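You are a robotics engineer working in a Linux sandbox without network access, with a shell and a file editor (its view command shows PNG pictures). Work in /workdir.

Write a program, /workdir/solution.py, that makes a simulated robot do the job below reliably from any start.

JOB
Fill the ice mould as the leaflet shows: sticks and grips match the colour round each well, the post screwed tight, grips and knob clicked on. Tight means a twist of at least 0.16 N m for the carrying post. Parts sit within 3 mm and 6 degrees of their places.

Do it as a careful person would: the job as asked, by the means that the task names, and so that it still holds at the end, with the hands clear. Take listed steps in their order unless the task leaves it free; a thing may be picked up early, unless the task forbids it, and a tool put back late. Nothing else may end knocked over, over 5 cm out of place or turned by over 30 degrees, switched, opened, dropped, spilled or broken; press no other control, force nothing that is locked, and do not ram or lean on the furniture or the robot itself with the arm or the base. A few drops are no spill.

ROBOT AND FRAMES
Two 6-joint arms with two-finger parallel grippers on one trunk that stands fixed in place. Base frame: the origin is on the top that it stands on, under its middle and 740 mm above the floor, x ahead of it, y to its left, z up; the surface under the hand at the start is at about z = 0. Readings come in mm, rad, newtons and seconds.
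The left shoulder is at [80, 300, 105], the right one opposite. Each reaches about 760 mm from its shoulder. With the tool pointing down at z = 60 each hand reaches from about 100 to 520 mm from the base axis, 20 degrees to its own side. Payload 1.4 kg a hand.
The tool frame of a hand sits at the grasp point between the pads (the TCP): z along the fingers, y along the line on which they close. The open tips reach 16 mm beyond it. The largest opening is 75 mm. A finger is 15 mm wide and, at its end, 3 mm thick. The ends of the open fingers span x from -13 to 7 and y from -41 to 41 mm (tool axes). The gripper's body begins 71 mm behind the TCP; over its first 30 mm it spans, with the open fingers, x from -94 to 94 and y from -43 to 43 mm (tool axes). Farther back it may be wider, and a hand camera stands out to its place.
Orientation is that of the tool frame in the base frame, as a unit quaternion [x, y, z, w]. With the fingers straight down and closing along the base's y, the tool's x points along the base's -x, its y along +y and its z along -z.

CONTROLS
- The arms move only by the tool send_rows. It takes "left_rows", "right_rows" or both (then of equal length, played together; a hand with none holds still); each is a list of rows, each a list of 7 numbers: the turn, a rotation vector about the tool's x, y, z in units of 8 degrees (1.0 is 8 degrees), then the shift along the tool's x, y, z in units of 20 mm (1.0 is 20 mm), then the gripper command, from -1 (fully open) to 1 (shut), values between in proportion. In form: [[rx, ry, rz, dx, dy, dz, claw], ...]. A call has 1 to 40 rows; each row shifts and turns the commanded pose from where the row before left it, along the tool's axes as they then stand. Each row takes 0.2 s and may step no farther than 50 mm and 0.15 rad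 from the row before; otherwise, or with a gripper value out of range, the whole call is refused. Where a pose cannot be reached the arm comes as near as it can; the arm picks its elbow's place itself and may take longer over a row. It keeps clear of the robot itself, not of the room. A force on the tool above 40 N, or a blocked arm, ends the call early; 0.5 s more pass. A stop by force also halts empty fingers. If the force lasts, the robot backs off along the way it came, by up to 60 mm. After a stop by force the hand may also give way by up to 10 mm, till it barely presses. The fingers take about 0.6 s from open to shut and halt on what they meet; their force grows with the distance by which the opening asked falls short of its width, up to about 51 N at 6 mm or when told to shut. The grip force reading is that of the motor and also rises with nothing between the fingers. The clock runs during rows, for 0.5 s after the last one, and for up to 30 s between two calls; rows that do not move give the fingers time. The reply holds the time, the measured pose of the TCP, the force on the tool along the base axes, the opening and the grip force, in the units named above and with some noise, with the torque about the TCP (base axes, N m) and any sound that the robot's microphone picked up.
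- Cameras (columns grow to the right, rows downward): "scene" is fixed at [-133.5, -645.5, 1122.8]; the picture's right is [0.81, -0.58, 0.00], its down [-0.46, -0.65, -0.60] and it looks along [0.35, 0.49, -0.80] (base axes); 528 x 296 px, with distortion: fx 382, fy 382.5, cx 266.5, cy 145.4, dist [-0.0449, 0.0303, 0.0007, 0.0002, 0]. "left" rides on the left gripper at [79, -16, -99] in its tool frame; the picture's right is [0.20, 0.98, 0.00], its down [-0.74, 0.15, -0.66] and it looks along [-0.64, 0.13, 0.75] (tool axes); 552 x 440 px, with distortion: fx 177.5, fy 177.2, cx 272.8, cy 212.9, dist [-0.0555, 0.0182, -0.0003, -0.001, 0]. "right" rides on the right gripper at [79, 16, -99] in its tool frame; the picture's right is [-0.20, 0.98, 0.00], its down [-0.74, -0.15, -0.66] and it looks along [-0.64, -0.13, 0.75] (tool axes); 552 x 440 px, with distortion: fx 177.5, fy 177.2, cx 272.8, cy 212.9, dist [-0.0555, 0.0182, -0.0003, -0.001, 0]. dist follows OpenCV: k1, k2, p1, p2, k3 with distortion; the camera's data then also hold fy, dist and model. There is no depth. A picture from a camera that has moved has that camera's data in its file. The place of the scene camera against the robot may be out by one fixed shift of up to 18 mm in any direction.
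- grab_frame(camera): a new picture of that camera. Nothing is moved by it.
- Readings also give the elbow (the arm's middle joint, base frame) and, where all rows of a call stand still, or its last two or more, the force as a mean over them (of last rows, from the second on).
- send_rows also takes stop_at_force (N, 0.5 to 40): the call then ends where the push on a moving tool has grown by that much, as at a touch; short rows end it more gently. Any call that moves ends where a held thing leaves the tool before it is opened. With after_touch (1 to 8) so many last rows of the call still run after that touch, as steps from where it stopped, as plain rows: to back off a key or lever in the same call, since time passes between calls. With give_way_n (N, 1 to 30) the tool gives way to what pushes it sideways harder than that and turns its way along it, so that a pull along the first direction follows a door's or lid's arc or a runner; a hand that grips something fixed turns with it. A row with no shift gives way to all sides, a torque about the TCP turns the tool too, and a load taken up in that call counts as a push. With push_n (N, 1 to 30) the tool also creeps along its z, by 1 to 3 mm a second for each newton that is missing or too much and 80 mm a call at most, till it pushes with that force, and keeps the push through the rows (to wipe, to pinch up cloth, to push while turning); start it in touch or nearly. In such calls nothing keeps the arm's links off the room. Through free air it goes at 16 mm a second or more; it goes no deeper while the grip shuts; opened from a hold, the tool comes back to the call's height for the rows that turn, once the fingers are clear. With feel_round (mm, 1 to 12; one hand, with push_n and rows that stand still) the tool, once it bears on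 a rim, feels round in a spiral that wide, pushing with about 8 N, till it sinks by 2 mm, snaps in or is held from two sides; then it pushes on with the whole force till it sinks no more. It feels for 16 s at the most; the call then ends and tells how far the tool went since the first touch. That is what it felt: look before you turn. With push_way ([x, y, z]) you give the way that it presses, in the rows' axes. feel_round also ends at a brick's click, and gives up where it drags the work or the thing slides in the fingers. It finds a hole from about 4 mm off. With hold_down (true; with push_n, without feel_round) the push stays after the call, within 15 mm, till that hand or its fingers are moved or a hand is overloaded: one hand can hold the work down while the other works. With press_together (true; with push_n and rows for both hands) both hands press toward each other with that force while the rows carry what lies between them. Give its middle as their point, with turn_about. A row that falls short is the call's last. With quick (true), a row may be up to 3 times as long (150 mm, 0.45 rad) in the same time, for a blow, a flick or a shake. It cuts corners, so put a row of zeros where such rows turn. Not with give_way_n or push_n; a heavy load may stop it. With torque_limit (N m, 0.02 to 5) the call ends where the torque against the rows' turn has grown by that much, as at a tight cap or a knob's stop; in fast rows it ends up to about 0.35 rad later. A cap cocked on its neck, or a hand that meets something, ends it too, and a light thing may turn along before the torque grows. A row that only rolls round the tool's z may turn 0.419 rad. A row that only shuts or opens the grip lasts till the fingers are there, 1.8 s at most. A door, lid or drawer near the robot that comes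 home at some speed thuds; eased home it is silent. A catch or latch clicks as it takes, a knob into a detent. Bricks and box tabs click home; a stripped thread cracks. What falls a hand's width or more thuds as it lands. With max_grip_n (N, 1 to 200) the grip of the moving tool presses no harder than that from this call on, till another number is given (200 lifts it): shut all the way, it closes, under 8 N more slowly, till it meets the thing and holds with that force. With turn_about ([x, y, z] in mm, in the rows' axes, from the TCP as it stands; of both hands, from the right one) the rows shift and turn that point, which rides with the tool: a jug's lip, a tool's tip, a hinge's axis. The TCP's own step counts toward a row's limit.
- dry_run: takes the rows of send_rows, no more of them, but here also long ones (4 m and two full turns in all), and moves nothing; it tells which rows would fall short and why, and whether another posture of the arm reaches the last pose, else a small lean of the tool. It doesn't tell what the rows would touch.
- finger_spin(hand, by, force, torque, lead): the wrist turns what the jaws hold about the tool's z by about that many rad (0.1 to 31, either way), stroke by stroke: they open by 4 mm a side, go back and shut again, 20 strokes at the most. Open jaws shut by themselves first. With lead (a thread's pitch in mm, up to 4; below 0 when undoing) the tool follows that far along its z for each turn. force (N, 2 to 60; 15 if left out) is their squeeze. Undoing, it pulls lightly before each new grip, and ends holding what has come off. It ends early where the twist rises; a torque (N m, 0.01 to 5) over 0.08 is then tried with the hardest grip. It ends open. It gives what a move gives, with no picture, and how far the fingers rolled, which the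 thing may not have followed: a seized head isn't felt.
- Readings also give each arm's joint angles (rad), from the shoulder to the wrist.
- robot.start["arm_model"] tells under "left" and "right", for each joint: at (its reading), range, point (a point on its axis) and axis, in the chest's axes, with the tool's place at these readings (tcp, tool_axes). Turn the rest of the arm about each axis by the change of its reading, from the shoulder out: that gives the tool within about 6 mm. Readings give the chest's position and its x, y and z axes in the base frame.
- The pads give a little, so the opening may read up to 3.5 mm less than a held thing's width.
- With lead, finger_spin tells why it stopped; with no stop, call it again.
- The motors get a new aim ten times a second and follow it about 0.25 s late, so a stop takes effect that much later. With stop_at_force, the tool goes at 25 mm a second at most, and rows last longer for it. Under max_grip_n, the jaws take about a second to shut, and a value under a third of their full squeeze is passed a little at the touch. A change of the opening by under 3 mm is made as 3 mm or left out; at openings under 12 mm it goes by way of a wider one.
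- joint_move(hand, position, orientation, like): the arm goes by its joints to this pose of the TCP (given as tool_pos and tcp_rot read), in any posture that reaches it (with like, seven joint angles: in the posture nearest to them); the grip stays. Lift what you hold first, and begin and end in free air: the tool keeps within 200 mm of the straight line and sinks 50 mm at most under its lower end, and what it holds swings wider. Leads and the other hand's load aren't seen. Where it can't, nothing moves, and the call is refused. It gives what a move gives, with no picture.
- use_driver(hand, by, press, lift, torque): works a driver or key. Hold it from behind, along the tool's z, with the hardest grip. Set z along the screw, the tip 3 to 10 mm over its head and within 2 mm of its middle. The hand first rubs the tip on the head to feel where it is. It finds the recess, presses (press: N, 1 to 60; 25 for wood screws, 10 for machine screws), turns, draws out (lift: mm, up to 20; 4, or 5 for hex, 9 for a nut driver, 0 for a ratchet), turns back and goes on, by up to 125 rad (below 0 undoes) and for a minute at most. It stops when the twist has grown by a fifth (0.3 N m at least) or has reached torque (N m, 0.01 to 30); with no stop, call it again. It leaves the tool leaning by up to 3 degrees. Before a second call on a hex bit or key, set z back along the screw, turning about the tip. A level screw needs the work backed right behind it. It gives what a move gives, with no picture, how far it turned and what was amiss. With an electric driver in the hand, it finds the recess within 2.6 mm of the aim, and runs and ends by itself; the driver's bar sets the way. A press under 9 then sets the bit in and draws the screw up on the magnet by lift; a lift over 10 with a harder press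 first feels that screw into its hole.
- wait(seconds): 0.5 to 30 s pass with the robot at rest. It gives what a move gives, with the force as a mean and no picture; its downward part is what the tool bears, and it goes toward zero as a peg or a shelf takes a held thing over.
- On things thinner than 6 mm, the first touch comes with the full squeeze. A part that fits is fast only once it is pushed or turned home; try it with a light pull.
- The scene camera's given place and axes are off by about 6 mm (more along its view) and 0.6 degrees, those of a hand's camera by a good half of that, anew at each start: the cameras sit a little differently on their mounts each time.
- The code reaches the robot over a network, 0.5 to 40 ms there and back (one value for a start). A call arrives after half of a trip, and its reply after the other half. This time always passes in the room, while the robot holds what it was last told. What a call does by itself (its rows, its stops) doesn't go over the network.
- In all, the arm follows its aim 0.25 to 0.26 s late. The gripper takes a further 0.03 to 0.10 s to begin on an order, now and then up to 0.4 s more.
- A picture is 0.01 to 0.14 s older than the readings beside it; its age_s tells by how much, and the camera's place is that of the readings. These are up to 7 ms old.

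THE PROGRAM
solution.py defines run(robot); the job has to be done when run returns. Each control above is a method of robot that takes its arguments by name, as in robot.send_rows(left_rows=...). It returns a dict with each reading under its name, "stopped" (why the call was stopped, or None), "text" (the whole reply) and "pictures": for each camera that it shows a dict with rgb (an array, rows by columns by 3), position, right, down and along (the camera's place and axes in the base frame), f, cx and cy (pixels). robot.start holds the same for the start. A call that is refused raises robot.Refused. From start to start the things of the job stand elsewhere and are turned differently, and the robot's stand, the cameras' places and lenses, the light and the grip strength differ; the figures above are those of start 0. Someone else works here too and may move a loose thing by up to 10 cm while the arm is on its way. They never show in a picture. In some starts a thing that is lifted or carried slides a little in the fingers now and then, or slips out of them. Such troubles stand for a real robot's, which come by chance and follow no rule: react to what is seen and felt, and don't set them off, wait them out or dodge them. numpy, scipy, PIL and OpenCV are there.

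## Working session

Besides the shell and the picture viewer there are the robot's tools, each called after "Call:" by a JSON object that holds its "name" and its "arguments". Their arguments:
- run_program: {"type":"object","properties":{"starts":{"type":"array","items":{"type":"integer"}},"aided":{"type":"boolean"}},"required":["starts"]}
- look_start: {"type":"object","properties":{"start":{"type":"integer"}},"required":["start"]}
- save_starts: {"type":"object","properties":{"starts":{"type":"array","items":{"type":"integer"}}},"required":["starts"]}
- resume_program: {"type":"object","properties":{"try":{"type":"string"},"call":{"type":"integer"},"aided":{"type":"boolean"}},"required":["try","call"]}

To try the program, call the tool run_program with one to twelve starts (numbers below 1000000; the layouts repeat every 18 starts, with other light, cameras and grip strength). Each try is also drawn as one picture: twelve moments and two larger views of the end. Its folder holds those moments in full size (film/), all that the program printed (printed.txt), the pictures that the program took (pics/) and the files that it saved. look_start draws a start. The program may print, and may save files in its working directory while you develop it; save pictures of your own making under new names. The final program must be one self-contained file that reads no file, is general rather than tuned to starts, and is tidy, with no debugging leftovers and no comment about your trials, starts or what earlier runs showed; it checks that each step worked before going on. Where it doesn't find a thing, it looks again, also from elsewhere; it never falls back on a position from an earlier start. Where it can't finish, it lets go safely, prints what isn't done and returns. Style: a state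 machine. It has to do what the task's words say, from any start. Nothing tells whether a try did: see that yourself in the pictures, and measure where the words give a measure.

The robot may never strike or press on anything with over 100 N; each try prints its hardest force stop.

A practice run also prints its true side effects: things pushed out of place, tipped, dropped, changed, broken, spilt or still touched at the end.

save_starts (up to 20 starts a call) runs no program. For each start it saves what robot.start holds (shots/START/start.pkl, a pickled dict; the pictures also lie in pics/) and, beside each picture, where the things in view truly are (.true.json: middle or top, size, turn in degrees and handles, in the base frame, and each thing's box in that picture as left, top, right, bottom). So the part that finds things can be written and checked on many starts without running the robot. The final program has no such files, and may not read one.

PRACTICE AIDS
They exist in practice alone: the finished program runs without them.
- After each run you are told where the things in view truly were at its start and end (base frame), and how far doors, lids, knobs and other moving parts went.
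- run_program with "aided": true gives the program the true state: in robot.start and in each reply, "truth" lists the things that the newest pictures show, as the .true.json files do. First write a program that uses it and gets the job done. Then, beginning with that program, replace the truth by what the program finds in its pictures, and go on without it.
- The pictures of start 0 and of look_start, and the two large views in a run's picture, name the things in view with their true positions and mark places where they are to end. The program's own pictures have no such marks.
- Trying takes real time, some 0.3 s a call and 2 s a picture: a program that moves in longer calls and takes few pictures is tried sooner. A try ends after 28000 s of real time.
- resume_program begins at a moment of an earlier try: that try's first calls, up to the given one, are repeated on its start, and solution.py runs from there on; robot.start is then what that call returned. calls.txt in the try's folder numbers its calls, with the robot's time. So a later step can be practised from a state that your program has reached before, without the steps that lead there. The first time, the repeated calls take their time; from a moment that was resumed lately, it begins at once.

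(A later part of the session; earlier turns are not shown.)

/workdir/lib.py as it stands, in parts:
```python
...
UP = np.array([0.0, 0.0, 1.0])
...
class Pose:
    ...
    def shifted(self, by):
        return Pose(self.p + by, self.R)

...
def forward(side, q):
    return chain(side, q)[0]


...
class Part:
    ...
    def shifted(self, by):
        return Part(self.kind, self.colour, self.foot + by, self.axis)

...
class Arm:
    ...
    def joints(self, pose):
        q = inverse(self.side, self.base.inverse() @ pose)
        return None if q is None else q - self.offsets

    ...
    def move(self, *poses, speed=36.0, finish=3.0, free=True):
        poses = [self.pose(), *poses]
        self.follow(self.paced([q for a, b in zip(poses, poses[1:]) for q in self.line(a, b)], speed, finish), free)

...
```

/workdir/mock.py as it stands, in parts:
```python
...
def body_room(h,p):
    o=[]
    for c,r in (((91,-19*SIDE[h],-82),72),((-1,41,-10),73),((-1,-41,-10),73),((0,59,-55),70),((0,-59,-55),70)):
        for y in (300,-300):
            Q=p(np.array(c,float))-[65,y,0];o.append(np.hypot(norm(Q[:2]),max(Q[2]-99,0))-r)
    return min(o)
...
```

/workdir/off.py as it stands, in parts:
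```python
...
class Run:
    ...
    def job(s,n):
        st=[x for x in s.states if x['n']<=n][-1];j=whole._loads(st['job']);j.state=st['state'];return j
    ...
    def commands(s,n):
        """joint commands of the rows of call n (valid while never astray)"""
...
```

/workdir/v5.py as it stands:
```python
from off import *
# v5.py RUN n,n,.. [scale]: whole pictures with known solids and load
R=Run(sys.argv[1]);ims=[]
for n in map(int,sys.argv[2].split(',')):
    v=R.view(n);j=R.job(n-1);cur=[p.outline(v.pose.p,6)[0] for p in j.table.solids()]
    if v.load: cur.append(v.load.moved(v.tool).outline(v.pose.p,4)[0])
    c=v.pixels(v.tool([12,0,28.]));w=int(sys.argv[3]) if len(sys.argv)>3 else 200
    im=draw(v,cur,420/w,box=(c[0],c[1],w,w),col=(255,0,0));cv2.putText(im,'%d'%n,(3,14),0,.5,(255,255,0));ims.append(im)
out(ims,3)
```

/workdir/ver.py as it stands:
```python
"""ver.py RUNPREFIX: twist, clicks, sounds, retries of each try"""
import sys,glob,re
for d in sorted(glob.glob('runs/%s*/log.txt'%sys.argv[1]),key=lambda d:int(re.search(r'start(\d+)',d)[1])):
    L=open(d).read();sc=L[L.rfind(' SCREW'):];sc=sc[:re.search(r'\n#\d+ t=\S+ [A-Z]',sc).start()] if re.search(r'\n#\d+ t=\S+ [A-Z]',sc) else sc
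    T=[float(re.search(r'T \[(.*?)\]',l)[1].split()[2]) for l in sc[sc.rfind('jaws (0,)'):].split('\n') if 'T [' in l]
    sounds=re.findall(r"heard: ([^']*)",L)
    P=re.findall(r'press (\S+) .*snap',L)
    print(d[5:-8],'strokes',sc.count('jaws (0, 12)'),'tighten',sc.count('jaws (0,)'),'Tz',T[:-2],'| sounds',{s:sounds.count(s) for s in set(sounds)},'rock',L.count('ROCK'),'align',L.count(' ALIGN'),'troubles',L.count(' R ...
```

Call:
{"name": "run_program", "arguments": {"starts": [112,113,114,115,116,117,118,119,120,121,122,44]}}

```text
start 112: the program ran to its end; ended at 757 s after 592 calls; force stops 0; side effects: none; picture: runs/024_start112/film.png
truly, at the start (base frame, mm): freezer block middle [371.0, -97.0, 22.0], turned -92.0 degrees; mould tube middle [266.0, 254.0, 29.0], turned -95.0 degrees; cucumber stick middle [389.0, 94.0, 34.0], turned -95.0 degrees; mould tube middle [261.0, 179.0, 29.0], turned -95.0 degrees; carrot stick middle [401.0, 243.0, 34.0], turned -95.0 degrees; mould tube middle [255.0, 104.0, 29.0], turned -95.0 degrees; beetroot stick middle [455.0, 164.0, 34.0], turned -95.0 degrees; mould tube middle [326.0, 249.0, 29.0], turned -95.0 degrees; cucumber stick middle [461.0, 239.0, 34.0], turned -95.0 degrees; mould tube middle [320.0, 174.0, 29.0], turned -95.0 degrees; carrot stick middle [449.0, 89.0, 34.0], turned -95.0 degrees; mould tube middle [314.0, 100.0, 29.0], turned -95.0 degrees; beetroot stick middle [395.0, 169.0, 34.0], turned -95.0 degrees; carrying post middle [439.0, -337.0, 61.0], turned -92.0 degrees; carrying knob middle [435.0, -432.0, 20.0], turned -92.0 degrees; green grip middle [317.0, -382.0, 29.0], turned -92.0 degrees
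truly, at the end (base frame, mm): freezer block middle [371.0, -97.0, 22.0], turned -92.0 degrees; mould tube middle [369.0, -161.0, 35.0], turned -110.0 degrees; cucumber stick middle [369.0, -161.0, 44.0], turned -78.0 degrees; mould tube middle [427.0, -66.0, 35.0], turned 179.0 degrees; mould tube middle [426.0, -131.0, 35.0], turned -165.0 degrees; beetroot stick middle [314.0, -129.0, 44.0], turned -133.0 degrees; mould tube middle [315.0, -127.0, 35.0], turned -89.0 degrees; cucumber stick middle [376.0, -33.0, 44.0], turned -133.0 degrees; mould tube middle [373.0, -33.0, 35.0], turned -156.0 degrees; carrot stick middle [316.0, -64.0, 44.0], turned -122.0 degrees; mould tube middle [316.0, -63.0, 35.0], turned -97.0 degrees; beetroot stick middle [427.0, -66.0, 44.0], turned -125.0 degrees; carrying post middle [371.0, -97.0, 85.0], turned -45.0 degrees; carrying knob middle [371.0, -97.0, 144.0], turned -38.0 degrees; green grip middle [369.0, -161.0, 76.0], turned -48.0 degrees; orange grip middle [426.0, -131.0, 76.0], turned -13.0 degrees
The mould is filled.
real 1487 s, cpu 39 s, 592 calls, sim 757 s

start 113: the program ran to its end; ended at 432 s after 356 calls; force stops 0; side effects: none; picture: runs/024_start113/film.png
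truly, at the start (base frame, mm): freezer block middle [373.0, -7.0, 22.0], turned -98.0 degrees; mould tube middle [259.0, 368.0, 29.0], turned -94.0 degrees; cucumber stick middle [383.0, 208.0, 34.0], turned -94.0 degrees; mould tube middle [254.0, 293.0, 29.0], turned -94.0 degrees; carrot stick middle [394.0, 358.0, 34.0], turned -94.0 degrees; mould tube middle [248.0, 219.0, 29.0], turned -94.0 degrees; beetroot stick middle [448.0, 279.0, 34.0], turned -94.0 degrees; mould tube middle [319.0, 364.0, 29.0], turned -94.0 degrees; cucumber stick middle [454.0, 353.0, 34.0], turned -94.0 degrees; mould tube middle [314.0, 289.0, 29.0], turned -94.0 degrees; carrot stick middle [443.0, 204.0, 34.0], turned -94.0 degrees; mould tube middle [308.0, 214.0, 29.0], turned -94.0 degrees; beetroot stick middle [388.0, 283.0, 34.0], turned -94.0 degrees; carrying post middle [423.0, -226.0, 61.0], turned -91.0 degrees; carrying knob middle [420.0, -321.0, 20.0], turned -91.0 degrees; green grip middle [301.0, -273.0, 29.0], turned -91.0 degrees
truly, at the end (base frame, mm): freezer block middle [373.0, -7.0, 22.0], turned -98.0 degrees; mould tube middle [259.0, 368.0, 29.0], turned -94.0 degrees; cucumber stick middle [383.0, 208.0, 34.0], turned -94.0 degrees; mould tube middle [423.0, -46.0, 35.0], turned -147.0 degrees; carrot stick middle [394.0, 358.0, 34.0], turned -94.0 degrees; mould tube middle [248.0, 219.0, 29.0], turned -94.0 degrees; beetroot stick middle [448.0, 279.0, 34.0], turned -94.0 degrees; mould tube middle [319.0, 364.0, 29.0], turned -94.0 degrees; cucumber stick middle [454.0, 353.0, 34.0], turned -94.0 degrees; mould tube middle [314.0, 289.0, 29.0], turned -94.0 degrees; carrot stick middle [443.0, 204.0, 34.0], turned -94.0 degrees; mould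 tube middle [308.0, 214.0, 29.0], turned -94.0 degrees; beetroot stick middle [388.0, 283.0, 34.0], turned -94.0 degrees; carrying post middle [373.0, -7.0, 85.0], turned -58.0 degrees; carrying knob middle [420.0, -321.0, 20.0], turned -91.0 degrees; green grip middle [301.0, -273.0, 29.0], turned -91.0 degrees
ALIGN: the tube has slid in the fingers
ALIGN: the block isn't where it was
PICK: the left arm was held up: out of reach
PICK: the left arm was held up: out of reach
PICK: the left arm was held up: out of reach
PICK: the left arm was held up: out of reach
PICK: the left arm was held up: out of reach
PICK: the left arm was held up: out of reach
PICK: the left arm was held up: out of reach
PICK: the left arm was held up: out of reach
PICK: the left arm was held up: out of reach
real 761 s, cpu 14 s, 356 calls, sim 432 s

start 114: the program ran to its end; ended at 785 s after 590 calls; force stops 0; side effects: none; picture: runs/024_start114/film.png
truly, at the start (base frame, mm): freezer block middle [352.0, 12.0, 22.0], turned -87.0 degrees; mould tube middle [262.0, 335.0, 29.0], turned -90.0 degrees; cucumber stick middle [397.0, 185.0, 34.0], turned -90.0 degrees; mould tube middle [262.0, 260.0, 29.0], turned -90.0 degrees; carrot stick middle [397.0, 335.0, 34.0], turned -90.0 degrees; mould tube middle [262.0, 185.0, 29.0], turned -90.0 degrees; beetroot stick middle [457.0, 260.0, 34.0], turned -90.0 degrees; mould tube middle [322.0, 335.0, 29.0], turned -90.0 degrees; cucumber stick middle [457.0, 335.0, 34.0], turned -90.0 degrees; mould tube middle [322.0, 260.0, 29.0], turned -90.0 degrees; carrot stick middle [457.0, 185.0, 34.0], turned -90.0 degrees; mould tube middle [322.0, 185.0, 29.0], turned -90.0 degrees; beetroot stick middle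 [397.0, 260.0, 34.0], turned -90.0 degrees; carrying post middle [419.0, -197.0, 61.0], turned -83.0 degrees; carrying knob middle [431.0, -291.0, 20.0], turned -83.0 degrees; green grip middle [306.0, -262.0, 29.0], turned -83.0 degrees
truly, at the end (base frame, mm): freezer block middle [352.0, 12.0, 22.0], turned -87.0 degrees; mould tube middle [410.0, -16.0, 35.0], turned -153.0 degrees; cucumber stick middle [356.0, -52.0, 44.0], turned -135.0 degrees; mould tube middle [355.0, -52.0, 35.0], turned -142.0 degrees; mould tube middle [406.0, 47.0, 35.0], turned -53.0 degrees; beetroot stick middle [298.0, -24.0, 44.0], turned -138.0 degrees; mould tube middle [299.0, -23.0, 35.0], turned -73.0 degrees; cucumber stick middle [349.0, 77.0, 44.0], turned -134.0 degrees; mould tube middle [349.0, 77.0, 35.0], turned -158.0 degrees; carrot stick middle [294.0, 42.0, 44.0], turned -126.0 degrees; mould tube middle [295.0, 41.0, 35.0], turned -86.0 degrees; beetroot stick middle [405.0, 47.0, 44.0], turned -135.0 degrees; carrying post middle [352.0, 12.0, 85.0], turned -47.0 degrees; carrying knob middle [352.0, 12.0, 144.0], turned -37.0 degrees; green grip middle [355.0, -52.0, 76.0], turned -51.0 degrees; orange grip middle [410.0, -16.0, 76.0], turned -11.0 degrees
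The mould is filled.
real 1581 s, cpu 37 s, 590 calls, sim 785 s

start 115: the program ran to its end; ended at 751 s after 590 calls; force stops 0; side effects: none; picture: runs/024_start115/film.png
truly, at the start (base frame, mm): freezer block middle [356.0, -84.0, 22.0], turned -86.0 degrees; mould tube middle [264.0, 246.0, 29.0], turned -93.0 degrees; cucumber stick middle [391.0, 90.0, 34.0], turned -93.0 degrees; mould tube middle [260.0, 171.0, 29.0], turned -93.0 degrees; carrot stick middle [398.0, 239.0, 34.0], turned -93.0 degrees; mould tube middle [256.0, 96.0, 29.0], turned -93.0 degrees; beetroot stick middle [455.0, 162.0, 34.0], turned -93.0 degrees; mould tube middle [323.0, 243.0, 29.0], turned -93.0 degrees; cucumber stick middle [458.0, 237.0, 34.0], turned -93.0 degrees; mould tube middle [320.0, 168.0, 29.0], turned -93.0 degrees; carrot stick middle [451.0, 87.0, 34.0], turned -93.0 degrees; mould tube middle [316.0, 93.0, 29.0], turned -93.0 degrees; beetroot stick middle [395.0, 165.0, 34.0], turned -93.0 degrees; carrying post middle [443.0, -292.0, 61.0], turned -93.0 degrees; carrying knob middle [438.0, -387.0, 20.0], turned -93.0 degrees; green grip middle [320.0, -336.0, 29.0], turned -93.0 degrees
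truly, at the end (base frame, mm): freezer block middle [356.0, -84.0, 22.0], turned -86.0 degrees; mould tube middle [360.0, -148.0, 35.0], turned -93.0 degrees; cucumber stick middle [359.0, -149.0, 44.0], turned -69.0 degrees; mould tube middle [408.0, -48.0, 35.0], turned -176.0 degrees; carrot stick middle [415.0, -114.0, 44.0], turned 175.0 degrees; mould tube middle [413.0, -112.0, 35.0], turned -168.0 degrees; beetroot stick middle [303.0, -119.0, 44.0], turned -134.0 degrees; mould tube middle [302.0, -120.0, 35.0], turned -83.0 degrees; cucumber stick middle [351.0, -21.0, 44.0], turned -133.0 degrees; mould tube middle [350.0, -20.0, 35.0], turned -148.0 degrees; carrot stick middle [298.0, -57.0, 44.0], turned -130.0 degrees; mould tube middle [298.0, -55.0, 35.0], turned -85.0 degrees; beetroot stick middle [406.0, -49.0, 44.0], turned -117.0 degrees; carrying post middle [356.0, -84.0, 85.0], turned -68.0 degrees; carrying knob middle [356.0, -84.0, 144.0], turned -43.0 degrees; green grip middle [360.0, -148.0, 76.0], turned -57.0 degrees
The mould is filled.
real 1486 s, cpu 38 s, 590 calls, sim 751 s

start 116: the program ran to its end; ended at 768 s after 570 calls; force stops 0; side effects: none; picture: runs/024_start116/film.png
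truly, at the start (base frame, mm): freezer block middle [393.0, -128.0, 22.0], turned -89.0 degrees; mould tube middle [262.0, 185.0, 29.0], turned -90.0 degrees; cucumber stick middle [397.0, 35.0, 34.0], turned -90.0 degrees; carrot stick middle [397.0, 185.0, 34.0], turned -90.0 degrees; beetroot stick middle [457.0, 110.0, 34.0], turned -90.0 degrees; mould tube middle [322.0, 185.0, 29.0], turned -90.0 degrees; cucumber stick middle [457.0, 185.0, 34.0], turned -90.0 degrees; mould tube middle [322.0, 110.0, 29.0], turned -90.0 degrees; carrot stick middle [457.0, 35.0, 34.0], turned -90.0 degrees; beetroot stick middle [397.0, 110.0, 34.0], turned -90.0 degrees; carrying post middle [442.0, -358.0, 61.0], turned -86.0 degrees; carrying knob middle [448.0, -453.0, 20.0], turned -86.0 degrees; green grip middle [325.0, -416.0, 29.0], turned -86.0 degrees; orange grip middle [271.0, -495.0, 29.0], turned -86.0 degrees; purple grip middle [260.0, -345.0, 29.0], turned -86.0 degrees; green grip middle [266.0, -420.0, 29.0], turned -86.0 degrees
truly, at the end (base frame, mm): freezer block middle [393.0, -128.0, 22.0], turned -89.0 degrees; mould tube middle [448.0, -95.0, 35.0], turned -163.0 degrees; cucumber stick middle [391.0, -66.0, 44.0], turned -106.0 degrees; mould tube middle [339.0, -162.0, 35.0], turned -52.0 degrees; carrot stick middle [337.0, -97.0, 44.0], turned -127.0 degrees; mould tube middle [449.0, -158.0, 35.0], turned -141.0 degrees; beetroot stick middle [340.0, -159.0, 44.0], turned -116.0 degrees; mould tube middle [392.0, -64.0, 35.0], turned -153.0 degrees; cucumber stick middle [393.0, -190.0, 44.0], turned -102.0 degrees; mould tube middle [337.0, -98.0, 35.0], turned -97.0 degrees; mould tube middle [395.0, -191.0, 35.0], turned -58.0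 degrees; beetroot stick middle [448.0, -95.0, 44.0], turned -105.0 degrees; carrying post middle [393.0, -128.0, 85.0], turned -39.0 degrees; carrying knob middle [393.0, -128.0, 144.0], turned -37.0 degrees; green grip middle [395.0, -191.0, 76.0], turned -44.0 degrees; orange grip middle [337.0, -98.0, 76.0], turned -7.0 degrees
The mould is filled.
real 1519 s, cpu 36 s, 570 calls, sim 768 s

start 117: the program ran to its end; ended at 798 s after 627 calls; force stops 0; side effects: none; picture: runs/024_start117/film.png
truly, at the start (base frame, mm): freezer block middle [305.0, -55.0, 22.0], turned -90.0 degrees; mould tube middle [209.0, 288.0, 29.0], turned -94.0 degrees; cucumber stick middle [334.0, 130.0, 34.0], turned -94.0 degrees; carrot stick middle [344.0, 279.0, 34.0], turned -94.0 degrees; mould tube middle [200.0, 138.0, 29.0], turned -94.0 degrees; beetroot stick middle [399.0, 201.0, 34.0], turned -94.0 degrees; mould tube middle [269.0, 284.0, 29.0], turned -94.0 degrees; cucumber stick middle [404.0, 276.0, 34.0], turned -94.0 degrees; mould tube middle [264.0, 209.0, 29.0], turned -94.0 degrees; carrot stick middle [394.0, 126.0, 34.0], turned -94.0 degrees; beetroot stick middle [339.0, 205.0, 34.0], turned -94.0 degrees; carrying post middle [402.0, -268.0, 61.0], turned -88.0 degrees; carrying knob middle [404.0, -363.0, 20.0], turned -88.0 degrees; green grip middle [283.0, -321.0, 29.0], turned -88.0 degrees; orange grip middle [225.0, -398.0, 29.0], turned -88.0 degrees; purple grip middle [221.0, -248.0, 29.0], turned -88.0 degrees
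truly, at the end (base frame, mm): freezer block middle [305.0, -55.0, 22.0], turned -90.0 degrees; mould tube middle [360.0, -87.0, 35.0], turned -170.0 degrees; cucumber stick middle [305.0, -121.0, 44.0], turned -130.0 degrees; mould tube middle [304.0, -119.0, 35.0], turned -156.0 degrees; carrot stick middle [361.0, -86.0, 44.0], turned -145.0 degrees; mould tube middle [249.0, -87.0, 35.0], turned -48.0 degrees; beetroot stick middle [248.0, -87.0, 44.0], turned -142.0 degrees; mould tube middle [361.0, -24.0, 35.0], turned -83.0 degrees; cucumber stick middle [304.0, 9.0, 44.0], turned -139.0 degrees; mould tube middle [305.0, 9.0, 35.0], turned -156.0 degrees; carrot stick middle [248.0, -22.0, 44.0], turned -125.0 degrees; mould tube middle [249.0, -22.0, 35.0], turned -82.0 degrees; beetroot stick middle [360.0, -25.0, 44.0], turned -128.0 degrees; carrying post middle [305.0, -55.0, 85.0], turned -44.0 degrees; carrying knob middle [305.0, -55.0, 144.0], turned -34.0 degrees; green grip middle [304.0, -119.0, 76.0], turned -46.0 degrees
The mould is filled.
real 1612 s, cpu 40 s, 627 calls, sim 798 s

start 118: the program ran to its end; ended at 780 s after 617 calls; force stops 0; side effects: none; picture: runs/024_start118/film.png
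truly, at the start (base frame, mm): freezer block middle [301.0, 11.0, 22.0], turned -97.0 degrees; mould tube middle [212.0, 335.0, 29.0], turned -90.0 degrees; cucumber stick middle [347.0, 185.0, 34.0], turned -90.0 degrees; mould tube middle [212.0, 260.0, 29.0], turned -90.0 degrees; carrot stick middle [347.0, 335.0, 34.0], turned -90.0 degrees; mould tube middle [212.0, 185.0, 29.0], turned -90.0 degrees; beetroot stick middle [407.0, 260.0, 34.0], turned -90.0 degrees; mould tube middle [272.0, 335.0, 29.0], turned -90.0 degrees; cucumber stick middle [407.0, 335.0, 34.0], turned -90.0 degrees; mould tube middle [272.0, 260.0, 29.0], turned -90.0 degrees; carrot stick middle [407.0, 185.0, 34.0], turned -90.0 degrees; mould tube middle [272.0, 185.0, 29.0], turned -90.0 degrees; beetroot stick middle [347.0, 260.0, 34.0], turned -90.0 degrees; carrying post middle [389.0, -223.0, 61.0], turned -83.0 degrees; carrying knob middle [400.0, -318.0, 20.0], turned -83.0 degrees; green grip middle [276.0, -287.0, 29.0], turned -83.0 degrees
truly, at the end (base frame, mm): freezer block middle [301.0, 11.0, 22.0], turned -97.0 degrees; mould tube middle [352.0, -28.0, 35.0], turned -153.0 degrees; cucumber stick middle [294.0, -52.0, 44.0], turned -128.0 degrees; mould tube middle [293.0, -53.0, 35.0], turned 178.0 degrees; mould tube middle [360.0, 36.0, 35.0], turned -27.0 degrees; beetroot stick middle [242.0, -14.0, 44.0], turned -76.0 degrees; mould tube middle [242.0, -14.0, 35.0], turned 118.0 degrees; cucumber stick middle [309.0, 75.0, 44.0], turned 149.0 degrees; mould tube middle [309.0, 74.0, 35.0], turned 3.0 degrees; carrot stick middle [250.0, 49.0, 44.0], turned -67.0 degrees; mould tube middle [250.0, 49.0, 35.0], turned -120.0 degrees; beetroot stick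 middle [358.0, 38.0, 44.0], turned -144.0 degrees; carrying post middle [301.0, 11.0, 85.0], turned -32.0 degrees; carrying knob middle [301.0, 11.0, 144.0], turned -27.0 degrees; green grip middle [293.0, -53.0, 76.0], turned -38.0 degrees; orange grip middle [250.0, 49.0, 76.0], turned 18.0 degrees
PICK: the tube isn't where it was
The mould is filled.
real 1619 s, cpu 44 s, 617 calls, sim 780 s

start 119: the program ran to its end; ended at 820 s after 632 calls; force stops 0; side effects: none; picture: runs/024_start119/film.png
truly, at the start (base frame, mm): freezer block middle [313.0, -59.0, 22.0], turned -84.0 degrees; mould tube middle [212.0, 285.0, 29.0], turned -90.0 degrees; cucumber stick middle [347.0, 135.0, 34.0], turned -90.0 degrees; carrot stick middle [347.0, 285.0, 34.0], turned -90.0 degrees; beetroot stick middle [407.0, 210.0, 34.0], turned -90.0 degrees; mould tube middle [272.0, 285.0, 29.0], turned -90.0 degrees; cucumber stick middle [407.0, 285.0, 34.0], turned -90.0 degrees; mould tube middle [272.0, 210.0, 29.0], turned -90.0 degrees; carrot stick middle [407.0, 135.0, 34.0], turned -90.0 degrees; beetroot stick middle [347.0, 210.0, 34.0], turned -90.0 degrees; carrying post middle [391.0, -266.0, 61.0], turned -89.0 degrees; carrying knob middle [393.0, -361.0, 20.0], turned -89.0 degrees; green grip middle [272.0, -318.0, 29.0], turned -89.0 degrees; orange grip middle [214.0, -394.0, 29.0], turned -89.0 degrees; purple grip middle [211.0, -244.0, 29.0], turned -89.0 degrees; green grip middle [212.0, -319.0, 29.0], turned -89.0 degrees
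truly, at the end (base frame, mm): freezer block middle [313.0, -59.0, 22.0], turned -84.0 degrees; mould tube middle [320.0, -123.0, 35.0], turned 175.0 degrees; cucumber stick middle [320.0, -125.0, 44.0], turned -136.0 degrees; mould tube middle [371.0, -85.0, 35.0], turned -109.0 degrees; carrot stick middle [370.0, -85.0, 44.0], turned -117.0 degrees; mould tube middle [364.0, -21.0, 35.0], turned -162.0 degrees; beetroot stick middle [366.0, -21.0, 44.0], turned -123.0 degrees; mould tube middle [261.0, -97.0, 35.0], turned -92.0 degrees; cucumber stick middle [305.0, 4.0, 44.0], turned -138.0 degrees; mould tube middle [254.0, -34.0, 35.0], turned -91.0 degrees; carrot stick middle [255.0, -34.0, 44.0], turned -123.0 degrees; mould tube middle [306.0, 4.0, 35.0], turned -129.0 degrees; beetroot stick middle [261.0, -99.0, 44.0], turned -132.0 degrees; carrying post middle [313.0, -59.0, 85.0], turned -61.0 degrees; carrying knob middle [313.0, -59.0, 144.0], turned -34.0 degrees; green grip middle [320.0, -123.0, 76.0], turned -48.0 degrees
PICK: the green grip isn't where it was
The mould is filled.
real 1732 s, cpu 40 s, 632 calls, sim 820 s

start 120: the program ran to its end; ended at 755 s after 600 calls; force stops 0; side effects: none; picture: runs/024_start120/film.png
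truly, at the start (base frame, mm): freezer block middle [293.0, 8.0, 22.0], turned -86.0 degrees; mould tube middle [214.0, 358.0, 29.0], turned -93.0 degrees; cucumber stick middle [342.0, 201.0, 34.0], turned -93.0 degrees; mould tube middle [211.0, 283.0, 29.0], turned -93.0 degrees; carrot stick middle [349.0, 351.0, 34.0], turned -93.0 degrees; beetroot stick middle [405.0, 273.0, 34.0], turned -93.0 degrees; mould tube middle [274.0, 355.0, 29.0], turned -93.0 degrees; cucumber stick middle [409.0, 348.0, 34.0], turned -93.0 degrees; mould tube middle [271.0, 280.0, 29.0], turned -93.0 degrees; carrot stick middle [402.0, 199.0, 34.0], turned -93.0 degrees; beetroot stick middle [346.0, 276.0, 34.0], turned -93.0 degrees; carrying post middle [403.0, -225.0, 61.0], turned -90.0 degrees; carrying knob middle [403.0, -320.0, 20.0], turned -90.0 degrees; green grip middle [283.0, -275.0, 29.0], turned -90.0 degrees; orange grip middle [223.0, -350.0, 29.0], turned -90.0 degrees; purple grip middle [223.0, -200.0, 29.0], turned -90.0 degrees
truly, at the end (base frame, mm): freezer block middle [293.0, 8.0, 22.0], turned -86.0 degrees; mould tube middle [297.0, -56.0, 35.0], turned -139.0 degrees; cucumber stick middle [299.0, -56.0, 44.0], turned -131.0 degrees; mould tube middle [350.0, -19.0, 35.0], turned -161.0 degrees; carrot stick middle [350.0, -19.0, 44.0], turned -150.0 degrees; mould tube middle [346.0, 44.0, 35.0], turned 152.0 degrees; beetroot stick middle [239.0, -27.0, 44.0], turned -146.0 degrees; mould tube middle [288.0, 72.0, 35.0], turned 167.0 degrees; cucumber stick middle [288.0, 71.0, 44.0], turned -147.0 degrees; mould tube middle [240.0, -28.0, 35.0], turned -86.0 degrees; carrot stick middle [235.0, 35.0, 44.0], turned -136.0 degrees;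 mould tube middle [235.0, 36.0, 35.0], turned -106.0 degrees; beetroot stick middle [347.0, 44.0, 44.0], turned -133.0 degrees; carrying post middle [293.0, 8.0, 85.0], turned -43.0 degrees; green grip middle [297.0, -56.0, 76.0], turned -43.0 degrees; orange grip middle [350.0, -19.0, 76.0], turned -1.0 degrees
The mould is filled.
real 1500 s, cpu 40 s, 600 calls, sim 755 s

start 121: the program ran to its end; ended at 720 s after 576 calls; force stops 0; side effects: none; picture: runs/024_start121/film.png
truly, at the start (base frame, mm): freezer block middle [295.0, -44.0, 22.0], turned -95.0 degrees; mould tube middle [212.0, 285.0, 29.0], turned -90.0 degrees; cucumber stick middle [347.0, 135.0, 34.0], turned -90.0 degrees; mould tube middle [212.0, 210.0, 29.0], turned -90.0 degrees; carrot stick middle [347.0, 285.0, 34.0], turned -90.0 degrees; mould tube middle [212.0, 135.0, 29.0], turned -90.0 degrees; beetroot stick middle [407.0, 210.0, 34.0], turned -90.0 degrees; mould tube middle [272.0, 285.0, 29.0], turned -90.0 degrees; cucumber stick middle [407.0, 285.0, 34.0], turned -90.0 degrees; mould tube middle [272.0, 210.0, 29.0], turned -90.0 degrees; carrot stick middle [407.0, 135.0, 34.0], turned -90.0 degrees; mould tube middle [272.0, 135.0, 29.0], turned -90.0 degrees; beetroot stick middle [347.0, 210.0, 34.0], turned -90.0 degrees; carrying post middle [400.0, -259.0, 61.0], turned -95.0 degrees; carrying knob middle [391.0, -354.0, 20.0], turned -95.0 degrees; green grip middle [276.0, -297.0, 29.0], turned -95.0 degrees
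truly, at the end (base frame, mm): freezer block middle [295.0, -44.0, 22.0], turned -96.0 degrees; mould tube middle [347.0, -81.0, 35.0], turned -169.0 degrees; cucumber stick middle [291.0, -110.0, 44.0], turned -118.0 degrees; mould tube middle [289.0, -108.0, 35.0], turned -143.0 degrees; mould tube middle [237.0, -71.0, 35.0], turned -32.0 degrees; beetroot stick middle [236.0, -71.0, 44.0], turned -137.0 degrees; mould tube middle [353.0, -17.0, 35.0], turned -87.0 degrees; cucumber stick middle [302.0, 19.0, 44.0], turned -139.0 degrees; mould tube middle [301.0, 20.0, 35.0], turned -158.0 degrees; carrot stick middle [243.0, -6.0, 44.0], turned -130.0 degrees; mould tube middle [243.0, -7.0, 35.0], turned -103.0 degrees; beetroot stick middle [355.0, -19.0, 44.0], turned -134.0 degrees; carrying post middle [295.0, -44.0, 85.0], turned -57.0 degrees; carrying knob middle [295.0, -44.0, 144.0], turned -38.0 degrees; green grip middle [289.0, -108.0, 76.0], turned -49.0 degrees; orange grip middle [347.0, -81.0, 76.0], turned -8.0 degrees
The mould is filled.
real 1512 s, cpu 36 s, 576 calls, sim 720 s

start 122: the program ran to its end; ended at 813 s after 607 calls; force stops 0; side effects: none; picture: runs/024_start122/film.png
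truly, at the start (base frame, mm): freezer block middle [369.0, -148.0, 22.0], turned -91.0 degrees; mould tube middle [262.0, 185.0, 29.0], turned -90.0 degrees; cucumber stick middle [397.0, 35.0, 34.0], turned -90.0 degrees; mould tube middle [262.0, 110.0, 29.0], turned -90.0 degrees; carrot stick middle [397.0, 185.0, 34.0], turned -90.0 degrees; mould tube middle [262.0, 35.0, 29.0], turned -90.0 degrees; beetroot stick middle [457.0, 110.0, 34.0], turned -90.0 degrees; mould tube middle [322.0, 185.0, 29.0], turned -90.0 degrees; cucumber stick middle [457.0, 185.0, 34.0], turned -90.0 degrees; mould tube middle [322.0, 110.0, 29.0], turned -90.0 degrees; carrot stick middle [457.0, 35.0, 34.0], turned -90.0 degrees; mould tube middle [322.0, 35.0, 29.0], turned -90.0 degrees; beetroot stick middle [397.0, 110.0, 34.0], turned -90.0 degrees; carrying post middle [429.0, -398.0, 61.0], turned -97.0 degrees; carrying knob middle [417.0, -492.0, 20.0], turned -97.0 degrees; green grip middle [303.0, -433.0, 29.0], turned -97.0 degrees
truly, at the end (base frame, mm): freezer block middle [369.0, -148.0, 22.0], turned -91.0 degrees; mould tube middle [424.0, -118.0, 35.0], turned -151.0 degrees; cucumber stick middle [370.0, -212.0, 44.0], turned -119.0 degrees; mould tube middle [312.0, -180.0, 35.0], turned -67.0 degrees; carrot stick middle [314.0, -116.0, 44.0], turned -131.0 degrees; mould tube middle [423.0, -181.0, 35.0], turned -138.0 degrees; beetroot stick middle [312.0, -178.0, 44.0], turned -127.0 degrees; mould tube middle [314.0, -116.0, 35.0], turned -102.0 degrees; cucumber stick middle [370.0, -84.0, 44.0], turned -125.0 degrees; mould tube middle [370.0, -85.0, 35.0], turned -138.0 degrees; carrot stick middle [423.0, -181.0, 44.0], turned -152.0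 degrees; mould tube middle [368.0, -212.0, 35.0], turned -67.0 degrees; beetroot stick middle [424.0, -117.0, 44.0], turned -111.0 degrees; carrying post middle [369.0, -148.0, 85.0], turned -61.0 degrees; carrying knob middle [369.0, -148.0, 144.0], turned -44.0 degrees; green grip middle [368.0, -212.0, 76.0], turned -54.0 degrees
PICK: the tube isn't where it was
The mould is filled.
real 1590 s, cpu 45 s, 607 calls, sim 814 s

start 44: the program ran to its end; ended at 845 s after 646 calls; force stops 0; side effects: none; picture: runs/024_start44/film.png
truly, at the start (base frame, mm): freezer block middle [393.0, -128.0, 22.0], turned -89.0 degrees; mould tube middle [262.0, 185.0, 29.0], turned -90.0 degrees; cucumber stick middle [397.0, 35.0, 34.0], turned -90.0 degrees; carrot stick middle [397.0, 185.0, 34.0], turned -90.0 degrees; mould tube middle [262.0, 35.0, 29.0], turned -90.0 degrees; beetroot stick middle [457.0, 110.0, 34.0], turned -90.0 degrees; mould tube middle [322.0, 185.0, 29.0], turned -90.0 degrees; cucumber stick middle [457.0, 185.0, 34.0], turned -90.0 degrees; mould tube middle [322.0, 110.0, 29.0], turned -90.0 degrees; carrot stick middle [457.0, 35.0, 34.0], turned -90.0 degrees; mould tube middle [322.0, 35.0, 29.0], turned -90.0 degrees; beetroot stick middle [397.0, 110.0, 34.0], turned -90.0 degrees; carrying post middle [442.0, -358.0, 61.0], turned -86.0 degrees; carrying knob middle [448.0, -453.0, 20.0], turned -86.0 degrees; green grip middle [325.0, -416.0, 29.0], turned -86.0 degrees; orange grip middle [271.0, -495.0, 29.0], turned -86.0 degrees
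truly, at the end (base frame, mm): freezer block middle [393.0, -128.0, 22.0], turned -89.0 degrees; mould tube middle [448.0, -95.0, 35.0], turned -166.0 degrees; cucumber stick middle [393.0, -66.0, 44.0], turned -105.0 degrees; mould tube middle [339.0, -162.0, 35.0], turned -52.0 degrees; carrot stick middle [449.0, -159.0, 44.0], turned -66.0 degrees; mould tube middle [449.0, -158.0, 35.0], turned -143.0 degrees; beetroot stick middle [338.0, -163.0, 44.0], turned -117.0 degrees; mould tube middle [392.0, -64.0, 35.0], turned -158.0 degrees; cucumber stick middle [394.0, -194.0, 44.0], turned -96.0 degrees; mould tube middle [337.0, -97.0, 35.0], turned -95.0 degrees; carrot stick middle [338.0, -97.0, 44.0], turned -112.0 degrees; mould tube middle [395.0, -192.0, 35.0], turned -43.0 degrees; beetroot stick middle [447.0, -95.0, 44.0], turned -103.0 degrees; carrying post middle [393.0, -128.0, 85.0], turned -37.0 degrees; carrying knob middle [393.0, -128.0, 144.0], turned -37.0 degrees; green grip middle [395.0, -192.0, 76.0], turned -44.0 degrees
PICK: the orange stick isn't where it was
The mould is filled.
real 1716 s, cpu 48 s, 646 calls, sim 845 s
```

```bash
cd /workdir; python3 ver.py 024 | cut -c1-150; grep -v "^      cal" runs/024_start113/log.txt | sed -n '/PICK left/,$p' | cut -c1-330 | head -70
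```

```text
024_start44 strokes 9 tighten 1 Tz [0.08, 0.33, 0.05] | sounds {'snap': 7} rock 8 align 22 troubles 1 checks 20
024_start112 strokes 8 tighten 1 Tz [0.1, 0.29, 0.35] | sounds {'snap': 7} rock 4 align 20 troubles 0 checks 20
024_start113 strokes 13 tighten 1 Tz [0.16, 0.35, 0.4, 0.44] | sounds {} rock 2 align 5 troubles 11 checks 3
024_start114 strokes 12 tighten 1 Tz [0.15, 0.41] | sounds {'snap': 7} rock 3 align 20 troubles 0 checks 20
024_start115 strokes 8 tighten 1 Tz [0.15, 0.36, 0.41] | sounds {'snap': 7} rock 5 align 21 troubles 0 checks 20
024_start116 strokes 9 tighten 1 Tz [0.09, 0.32] | sounds {'snap': 7} rock 5 align 20 troubles 0 checks 20
024_start117 strokes 10 tighten 1 Tz [0.08, 0.35] | sounds {'snap': 7} rock 7 align 20 troubles 0 checks 20
024_start118 strokes 7 tighten 1 Tz [0.13, 0.36] | sounds {'snap': 7} rock 2 align 21 troubles 1 checks 20
024_start119 strokes 9 tighten 1 Tz [0.16, 0.36] | sounds {'snap': 7} rock 8 align 21 troubles 1 checks 23
024_start120 strokes 7 tighten 1 Tz [0.15, 0.35] | sounds {'snap': 7} rock 3 align 20 troubles 0 checks 20
024_start121 strokes 7 tighten 1 Tz [0.15, 0.26, 0.3, 0.28, 0.32, 0.36] | sounds {'snap': 7} rock 4 align 20 troubles 0 checks 20
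024_start122 strokes 8 tighten 1 Tz [0.18, 0.33, 0.34, 0.08] | sounds {'snap': 7} rock 3 align 20 troubles 1 checks 20
#169 t=318 PICK left tube at [275.76 287.58   5.15] -> Site(kind='tube', well=5) merit 8 lean 22
      fit[pick] tube shown 1.00 agreed 0.93 moved [-0.61  0.13  1.51]
      fit[pick] tube shown 0.98 agreed 0.88 moved [0.32 0.23 0.64]
      #175 jaws (0,) gap 32.2 moved [ 0.14  0.27 -0.07] F [0.2 2.2 3.6] T [-0.03  0.12  0.05]
      #176 follow* err [0.14 0.63 0.06] rot 8 F [-0.4 -0.5 -5.2] T [-0.02 -0.15  0.04] gap 32.2
      load moved along 0.1 across -0.3 y -0.4 pivot -0.0
      load [10.8  -0.51 42.  ] [-0.37  0.   -0.93]
#177 t=326 CARRY 
#179 t=332 ALIGN 
      #180 sight dblock [ 1.24 -2.24  0.22] tilt [ 4. -1.] offset [-0.53  2.92 19.55]
      load moved along -12.7 across 0.3 y 0.3 pivot -0.0
      #182 sight dblock [-0.47  0.56 -0.25] tilt [2. 1.] offset [-1.59 -0.45 -3.99]
ALIGN: the tube has slid in the fingers
#182 t=333 RECOVER 
      #183 follow* err [-0.65  0.14 -1.96] rot 3 F [-9.4 10.5 -5.6] T [-0.11 -0.12  0.01] gap 32.2
      #184 follow* err [ 2.06 -2.51  2.14] rot 19 F [ 2.3 -1.8  2.3] T [-0.04 -0.04 -0.01] gap 32.2
      load moved along 7.7 across 0.8 y 0.1 pivot 0.0
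#185 t=336 CARRY 
      #187 follow err [-6.26  5.99 -7.21] rot 36 F [-3.1  2.4 -4. ] T [0.11 0.03 0.09] gap 32.2
#187 t=340 ALIGN 
ALIGN: the block isn't where it was
#188 t=340 RECOVER 
      #189 follow* err [-0.53  0.08 -0.  ] rot 3 F [-11.6  10.5  -5.1] T [-0.09 -0.08  0.  ] gap 32.2
      #190 follow* err [ 2.13 -2.24  0.34] rot 10 F [-3.1  2.8 -1.4] T [-0.05 -0.1   0.01] gap 32.2
#191 t=343 LOCATE 
#194 t=347 CARRY 
      #196 follow err [-7.53  6.02 -0.73] rot 36 F [-10.2   9.8  -3.3] T [ 0.13 -0.01  0.09] gap 32.2
#196 t=352 ALIGN 
      #197 sight dblock [ 1.34 -3.04  0.42] tilt [ 4. -0.] offset [-5.93 13.22 18.83]
      #198 follow err [-1.72 -0.86  5.95] rot 14 F [ 8.2 -7.2  3.4] T [0.03 0.2  0.01] gap 32.2
      #199 sight dblock [-0.25  1.35 -0.45] tilt [5. 1.] offset [-2.2  -2.18 12.87]
      #200 follow err [-0.2  -0.37  5.16] rot 10 F [ 7.8 -6.4  3.9] T [0.01 0.21 0.04] gap 32.2
      #201 sight dblock [-0.05  0.31 -0.29] tilt [ 3. -0.] offset [-0.14 -0.96 11.01]
#201 t=355 LOWER 
      #202 follow* err [-0.59  0.    4.96] rot 7 F [10.6 -9.5  5.6] T [ 0.11  0.14 -0.03] gap 32.2
      #203 sight dblock [-0.56 -0.3  -0.59] tilt [7. 2.] offset [ 0.24  0.02 -2.57]
      ROCK tube
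      #204 follow* err [ 2.83 -2.75  2.77] rot 17 F [-9.8  9.8 -3.8] T [-0.13 -0.07 -0.09] gap 32.2
      #205 sight dblock [ 1.06 -0.17 -1.27] tilt [ 4. -4.] offset [ 1.97 -3.53 -3.89]
      #206 follow* err [ 2.45 -2.72 -0.66] rot 13 F [-10.2   9.8  -4.5] T [-0.16 -0.08  0.01] gap 32.2
#206 t=362 ALIGN 
      #207 sight dblock [ 0.16 -0.28  0.17] tilt [ 5. -4.] offset [ 3.48 -7.09 12.03]
      #209 sight dblock [-0.89  0.71 -0.31] tilt [ 4. -1.] offset [-0.56 -2.18  9.61]
      #211 sight dblock [ 0.07 -0.07 -0.29] tilt [3. 1.] offset [0.63 0.51 6.66]
#211 t=365 LOWER 
      #212 follow* err [-0.16  0.76  4.9 ] rot 5 F [ 9.5 -9.1  5.6] T [ 0.11  0.14 -0.03] gap 32.2
      #213 sight dblock [-0.1   0.22 -0.62] tilt [5. 0.] offset [ 0.24  0.47 -2.65]
      ROCK tube
      #214 follow* err [ 2.07 -2.65  1.17] rot 16 F [-9.3  9.1 -3.2] T [-0.16 -0.02 -0.08] gap 32.2
      #215 sight dblock [ 0.78 -0.59 -1.01] tilt [ 5. -4.] offset [ 1.07 -3.18 -5.72]
      #216 follow* err [ 1.04 -1.07  4.97] rot 9 F [ 3.9 -4.9  3.3] T [0.18 0.03 0.14] gap 32.2
#216 t=372 RELEASE 
      #217 jaws (48,) gap 48.1 moved [-0.03  0.12 -0.06] F [ 2.6 -2.2  3.3] T [0.16 0.02 0.1 ]
      #218 follow* err [ 3.19 -2.52  1.41] rot 19 F [-10.1   8.9  -5.6] T [-0.1  -0.11  0.05] gap 48.1
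#218 t=374 CHECK 
      #219 sight dblock [ 0.82 -0.79  0.47] tilt [ 6. -2.] 
      fit[check] tube shown 0.00 agreed 0.00 moved [0. 0. 0.]
      #222 sight dblock [-0.83  1.74  0.12] tilt [-3.  2.] 
      fit[check] tube shown 0.61 agreed 0.86 moved [ 0.21  0.25 -1.58]
#238 t=378 PICK left tube at [268.61 212.37   5.58] -> Site(kind='tube', well=4) merit 16 lean 42
      fit[pick] tube shown 1.00 agreed 0.86 moved [-0.33 -2.52  2.42]
   #242 send_rows: None ["left hand out of reach, approached as far as the arm can: row 4 (row 4: the arm would meet the robot's body; short by 4.0 mm and 0.0 rad)"]
PICK: the left arm was held up: out of reach
#242 t=385 RECOVER 
      #243 follow* err [ 0.87 -0.23 -4.1 ] rot 4 F [ 2.5  3.  -4.9] T [-0.03 -0.11 -0.06] gap 48.1
      #244 jaws (48,) gap 48.1 moved [-0.48  0.51 -0.29] F [ 1.5  1.6 -4.8] T [-0.05 -0.13 -0.02]
#251 t=387 PICK left tube at [268.28 209.85   8.  ] -> Site(kind='tube', well=4) merit 15 lean 42
      fit[pick] tube shown 1.00 agreed 0.84 moved [-0.41  1.44  0.15]
   #255 send_rows: None ["left hand out of reach, approached as far as the arm can: row 4 (row 4: the arm would meet the robot's body; short by 4.0 mm and 0.0 rad)"]
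PICK: the left arm was held up: out of reach
```

View /workdir/runs/024_start113/film.png

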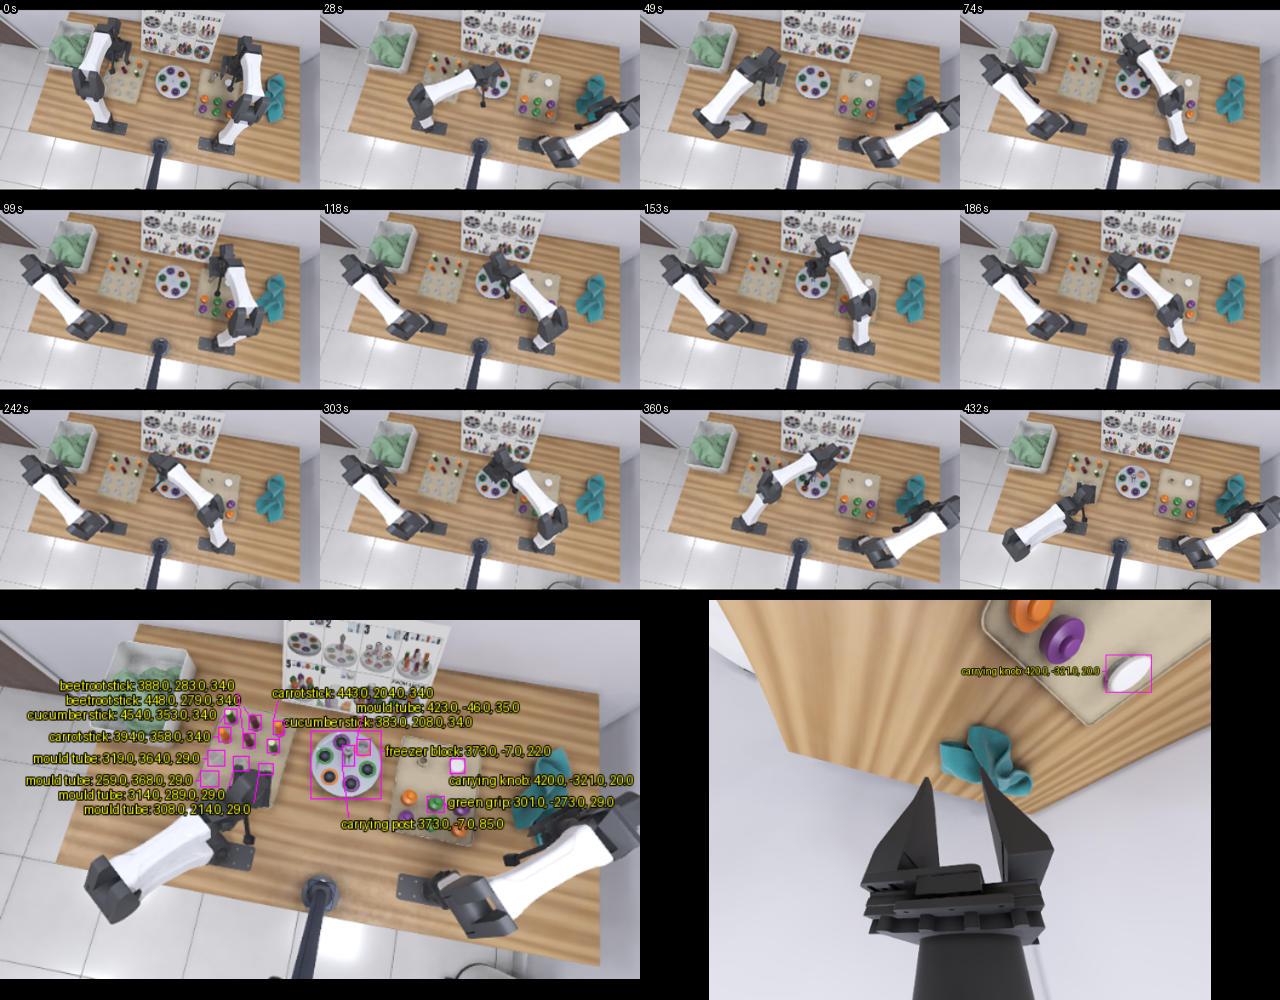

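```bash
cd /workdir && cat > r1.py <<'E'
from off import *
from mock import body_room
R=Run('024_start113')
for n in range(236,243):
    c=R.calls[n]
    if c[0]=='dry_run': print(n,c[2]['text'][:200])
j=R.job(238);a=j.arms['left'];print(j.move.grasp.p,j.move.grasp.R[:,2],a.offsets,a.base.p)
g=forward('left',a.joints(j.move.grasp));print('raw grasp',g.p,'room',body_room('left',g),[round(body_room('left',g.shifted(k*UP)),1) for k in (10,20,30,40,50)])
h,C=R.commands(242)
for q in C: p=forward(h,q);print(p.p,q,round(body_room(h,p),1))
print(R.q(241-1,'left') if R.calls[240][0]=='send_rows' else '',R.q(242,'left'))
E
sed -i 's/^if __name__.*//' /dev/null; tail -5 mock.py | cut -c1-200; OMP_NUM_THREADS=1 python3 r1.py; OMP_NUM_THREADS=1 python3 v5.py 024_start113 177,180,182,185,188,197 130
```

```text
_fo=Arm.follow;Arm.follow=lambda s,p,free=True,push=0:_fo(s,p,free)
_swing=Job.swing;_route=route
if __name__=='__main__':
    for a in sys.argv[1:]:
        a=[int(x) for x in a.split(',')];play(a[0],tuple(a[1:]) or (0,0),len(sys.argv)==2)
236 left hand would fall short: row 2, 3 (row 2: the arm would meet the robot's body; short by 13.0 mm and 0.0 rad; no clear posture reaches the last pose from here; it does with the tool turned by [0.192
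237 left hand would fall short: row 3 (row 3: the arm would meet the robot's body; short by 11.0 mm and 0.0 rad; no clear posture reaches the last pose from here; it does with the tool turned by [0.035, 0
238 left hand would fall short: row 2, 3 (row 2: the arm would meet the robot's body; short by 22.0 mm and 0.0 rad; no clear posture reaches the last pose from here; it does with the tool turned by [-0.15
[261.2  212.76  48.36] [ 0.67 -0.04 -0.75] [ 0.    0.02 -0.02 -0.07 -0.05 -0.03] [-0.01 -0.01 -1.39]
raw grasp [248.94 229.78  34.07] room 36.181680126364284 [np.float64(36.2), np.float64(36.2), np.float64(36.2), np.float64(36.2), np.float64(36.2)]
[251.35 228.97  59.92] [ 0.58 -0.69  2.62  0.62  1.96  0.45] 39.6
[250.46 226.97  45.61] [ 0.59 -0.67  2.67  0.56  1.97  0.47] 40.8
[250.12 227.05  38.16] [ 0.59 -0.67  2.7   0.53  1.97  0.47] 40.6
[249.96 227.08  34.17] [ 0.59 -0.66  2.72  0.51  1.97  0.47] 40.4
[249.85 227.12  31.97] [ 0.59 -0.66  2.72  0.5   1.97  0.47] 40.3
[249.85 227.12  31.97] [ 0.59 -0.66  2.72  0.5   1.97  0.47] 40.3
[ 0.56 -0.71  2.57  0.69  1.94  0.42] [ 0.59 -0.68  2.69  0.56  1.95  0.45]sed: couldn't edit /dev/null: not a regular file
```

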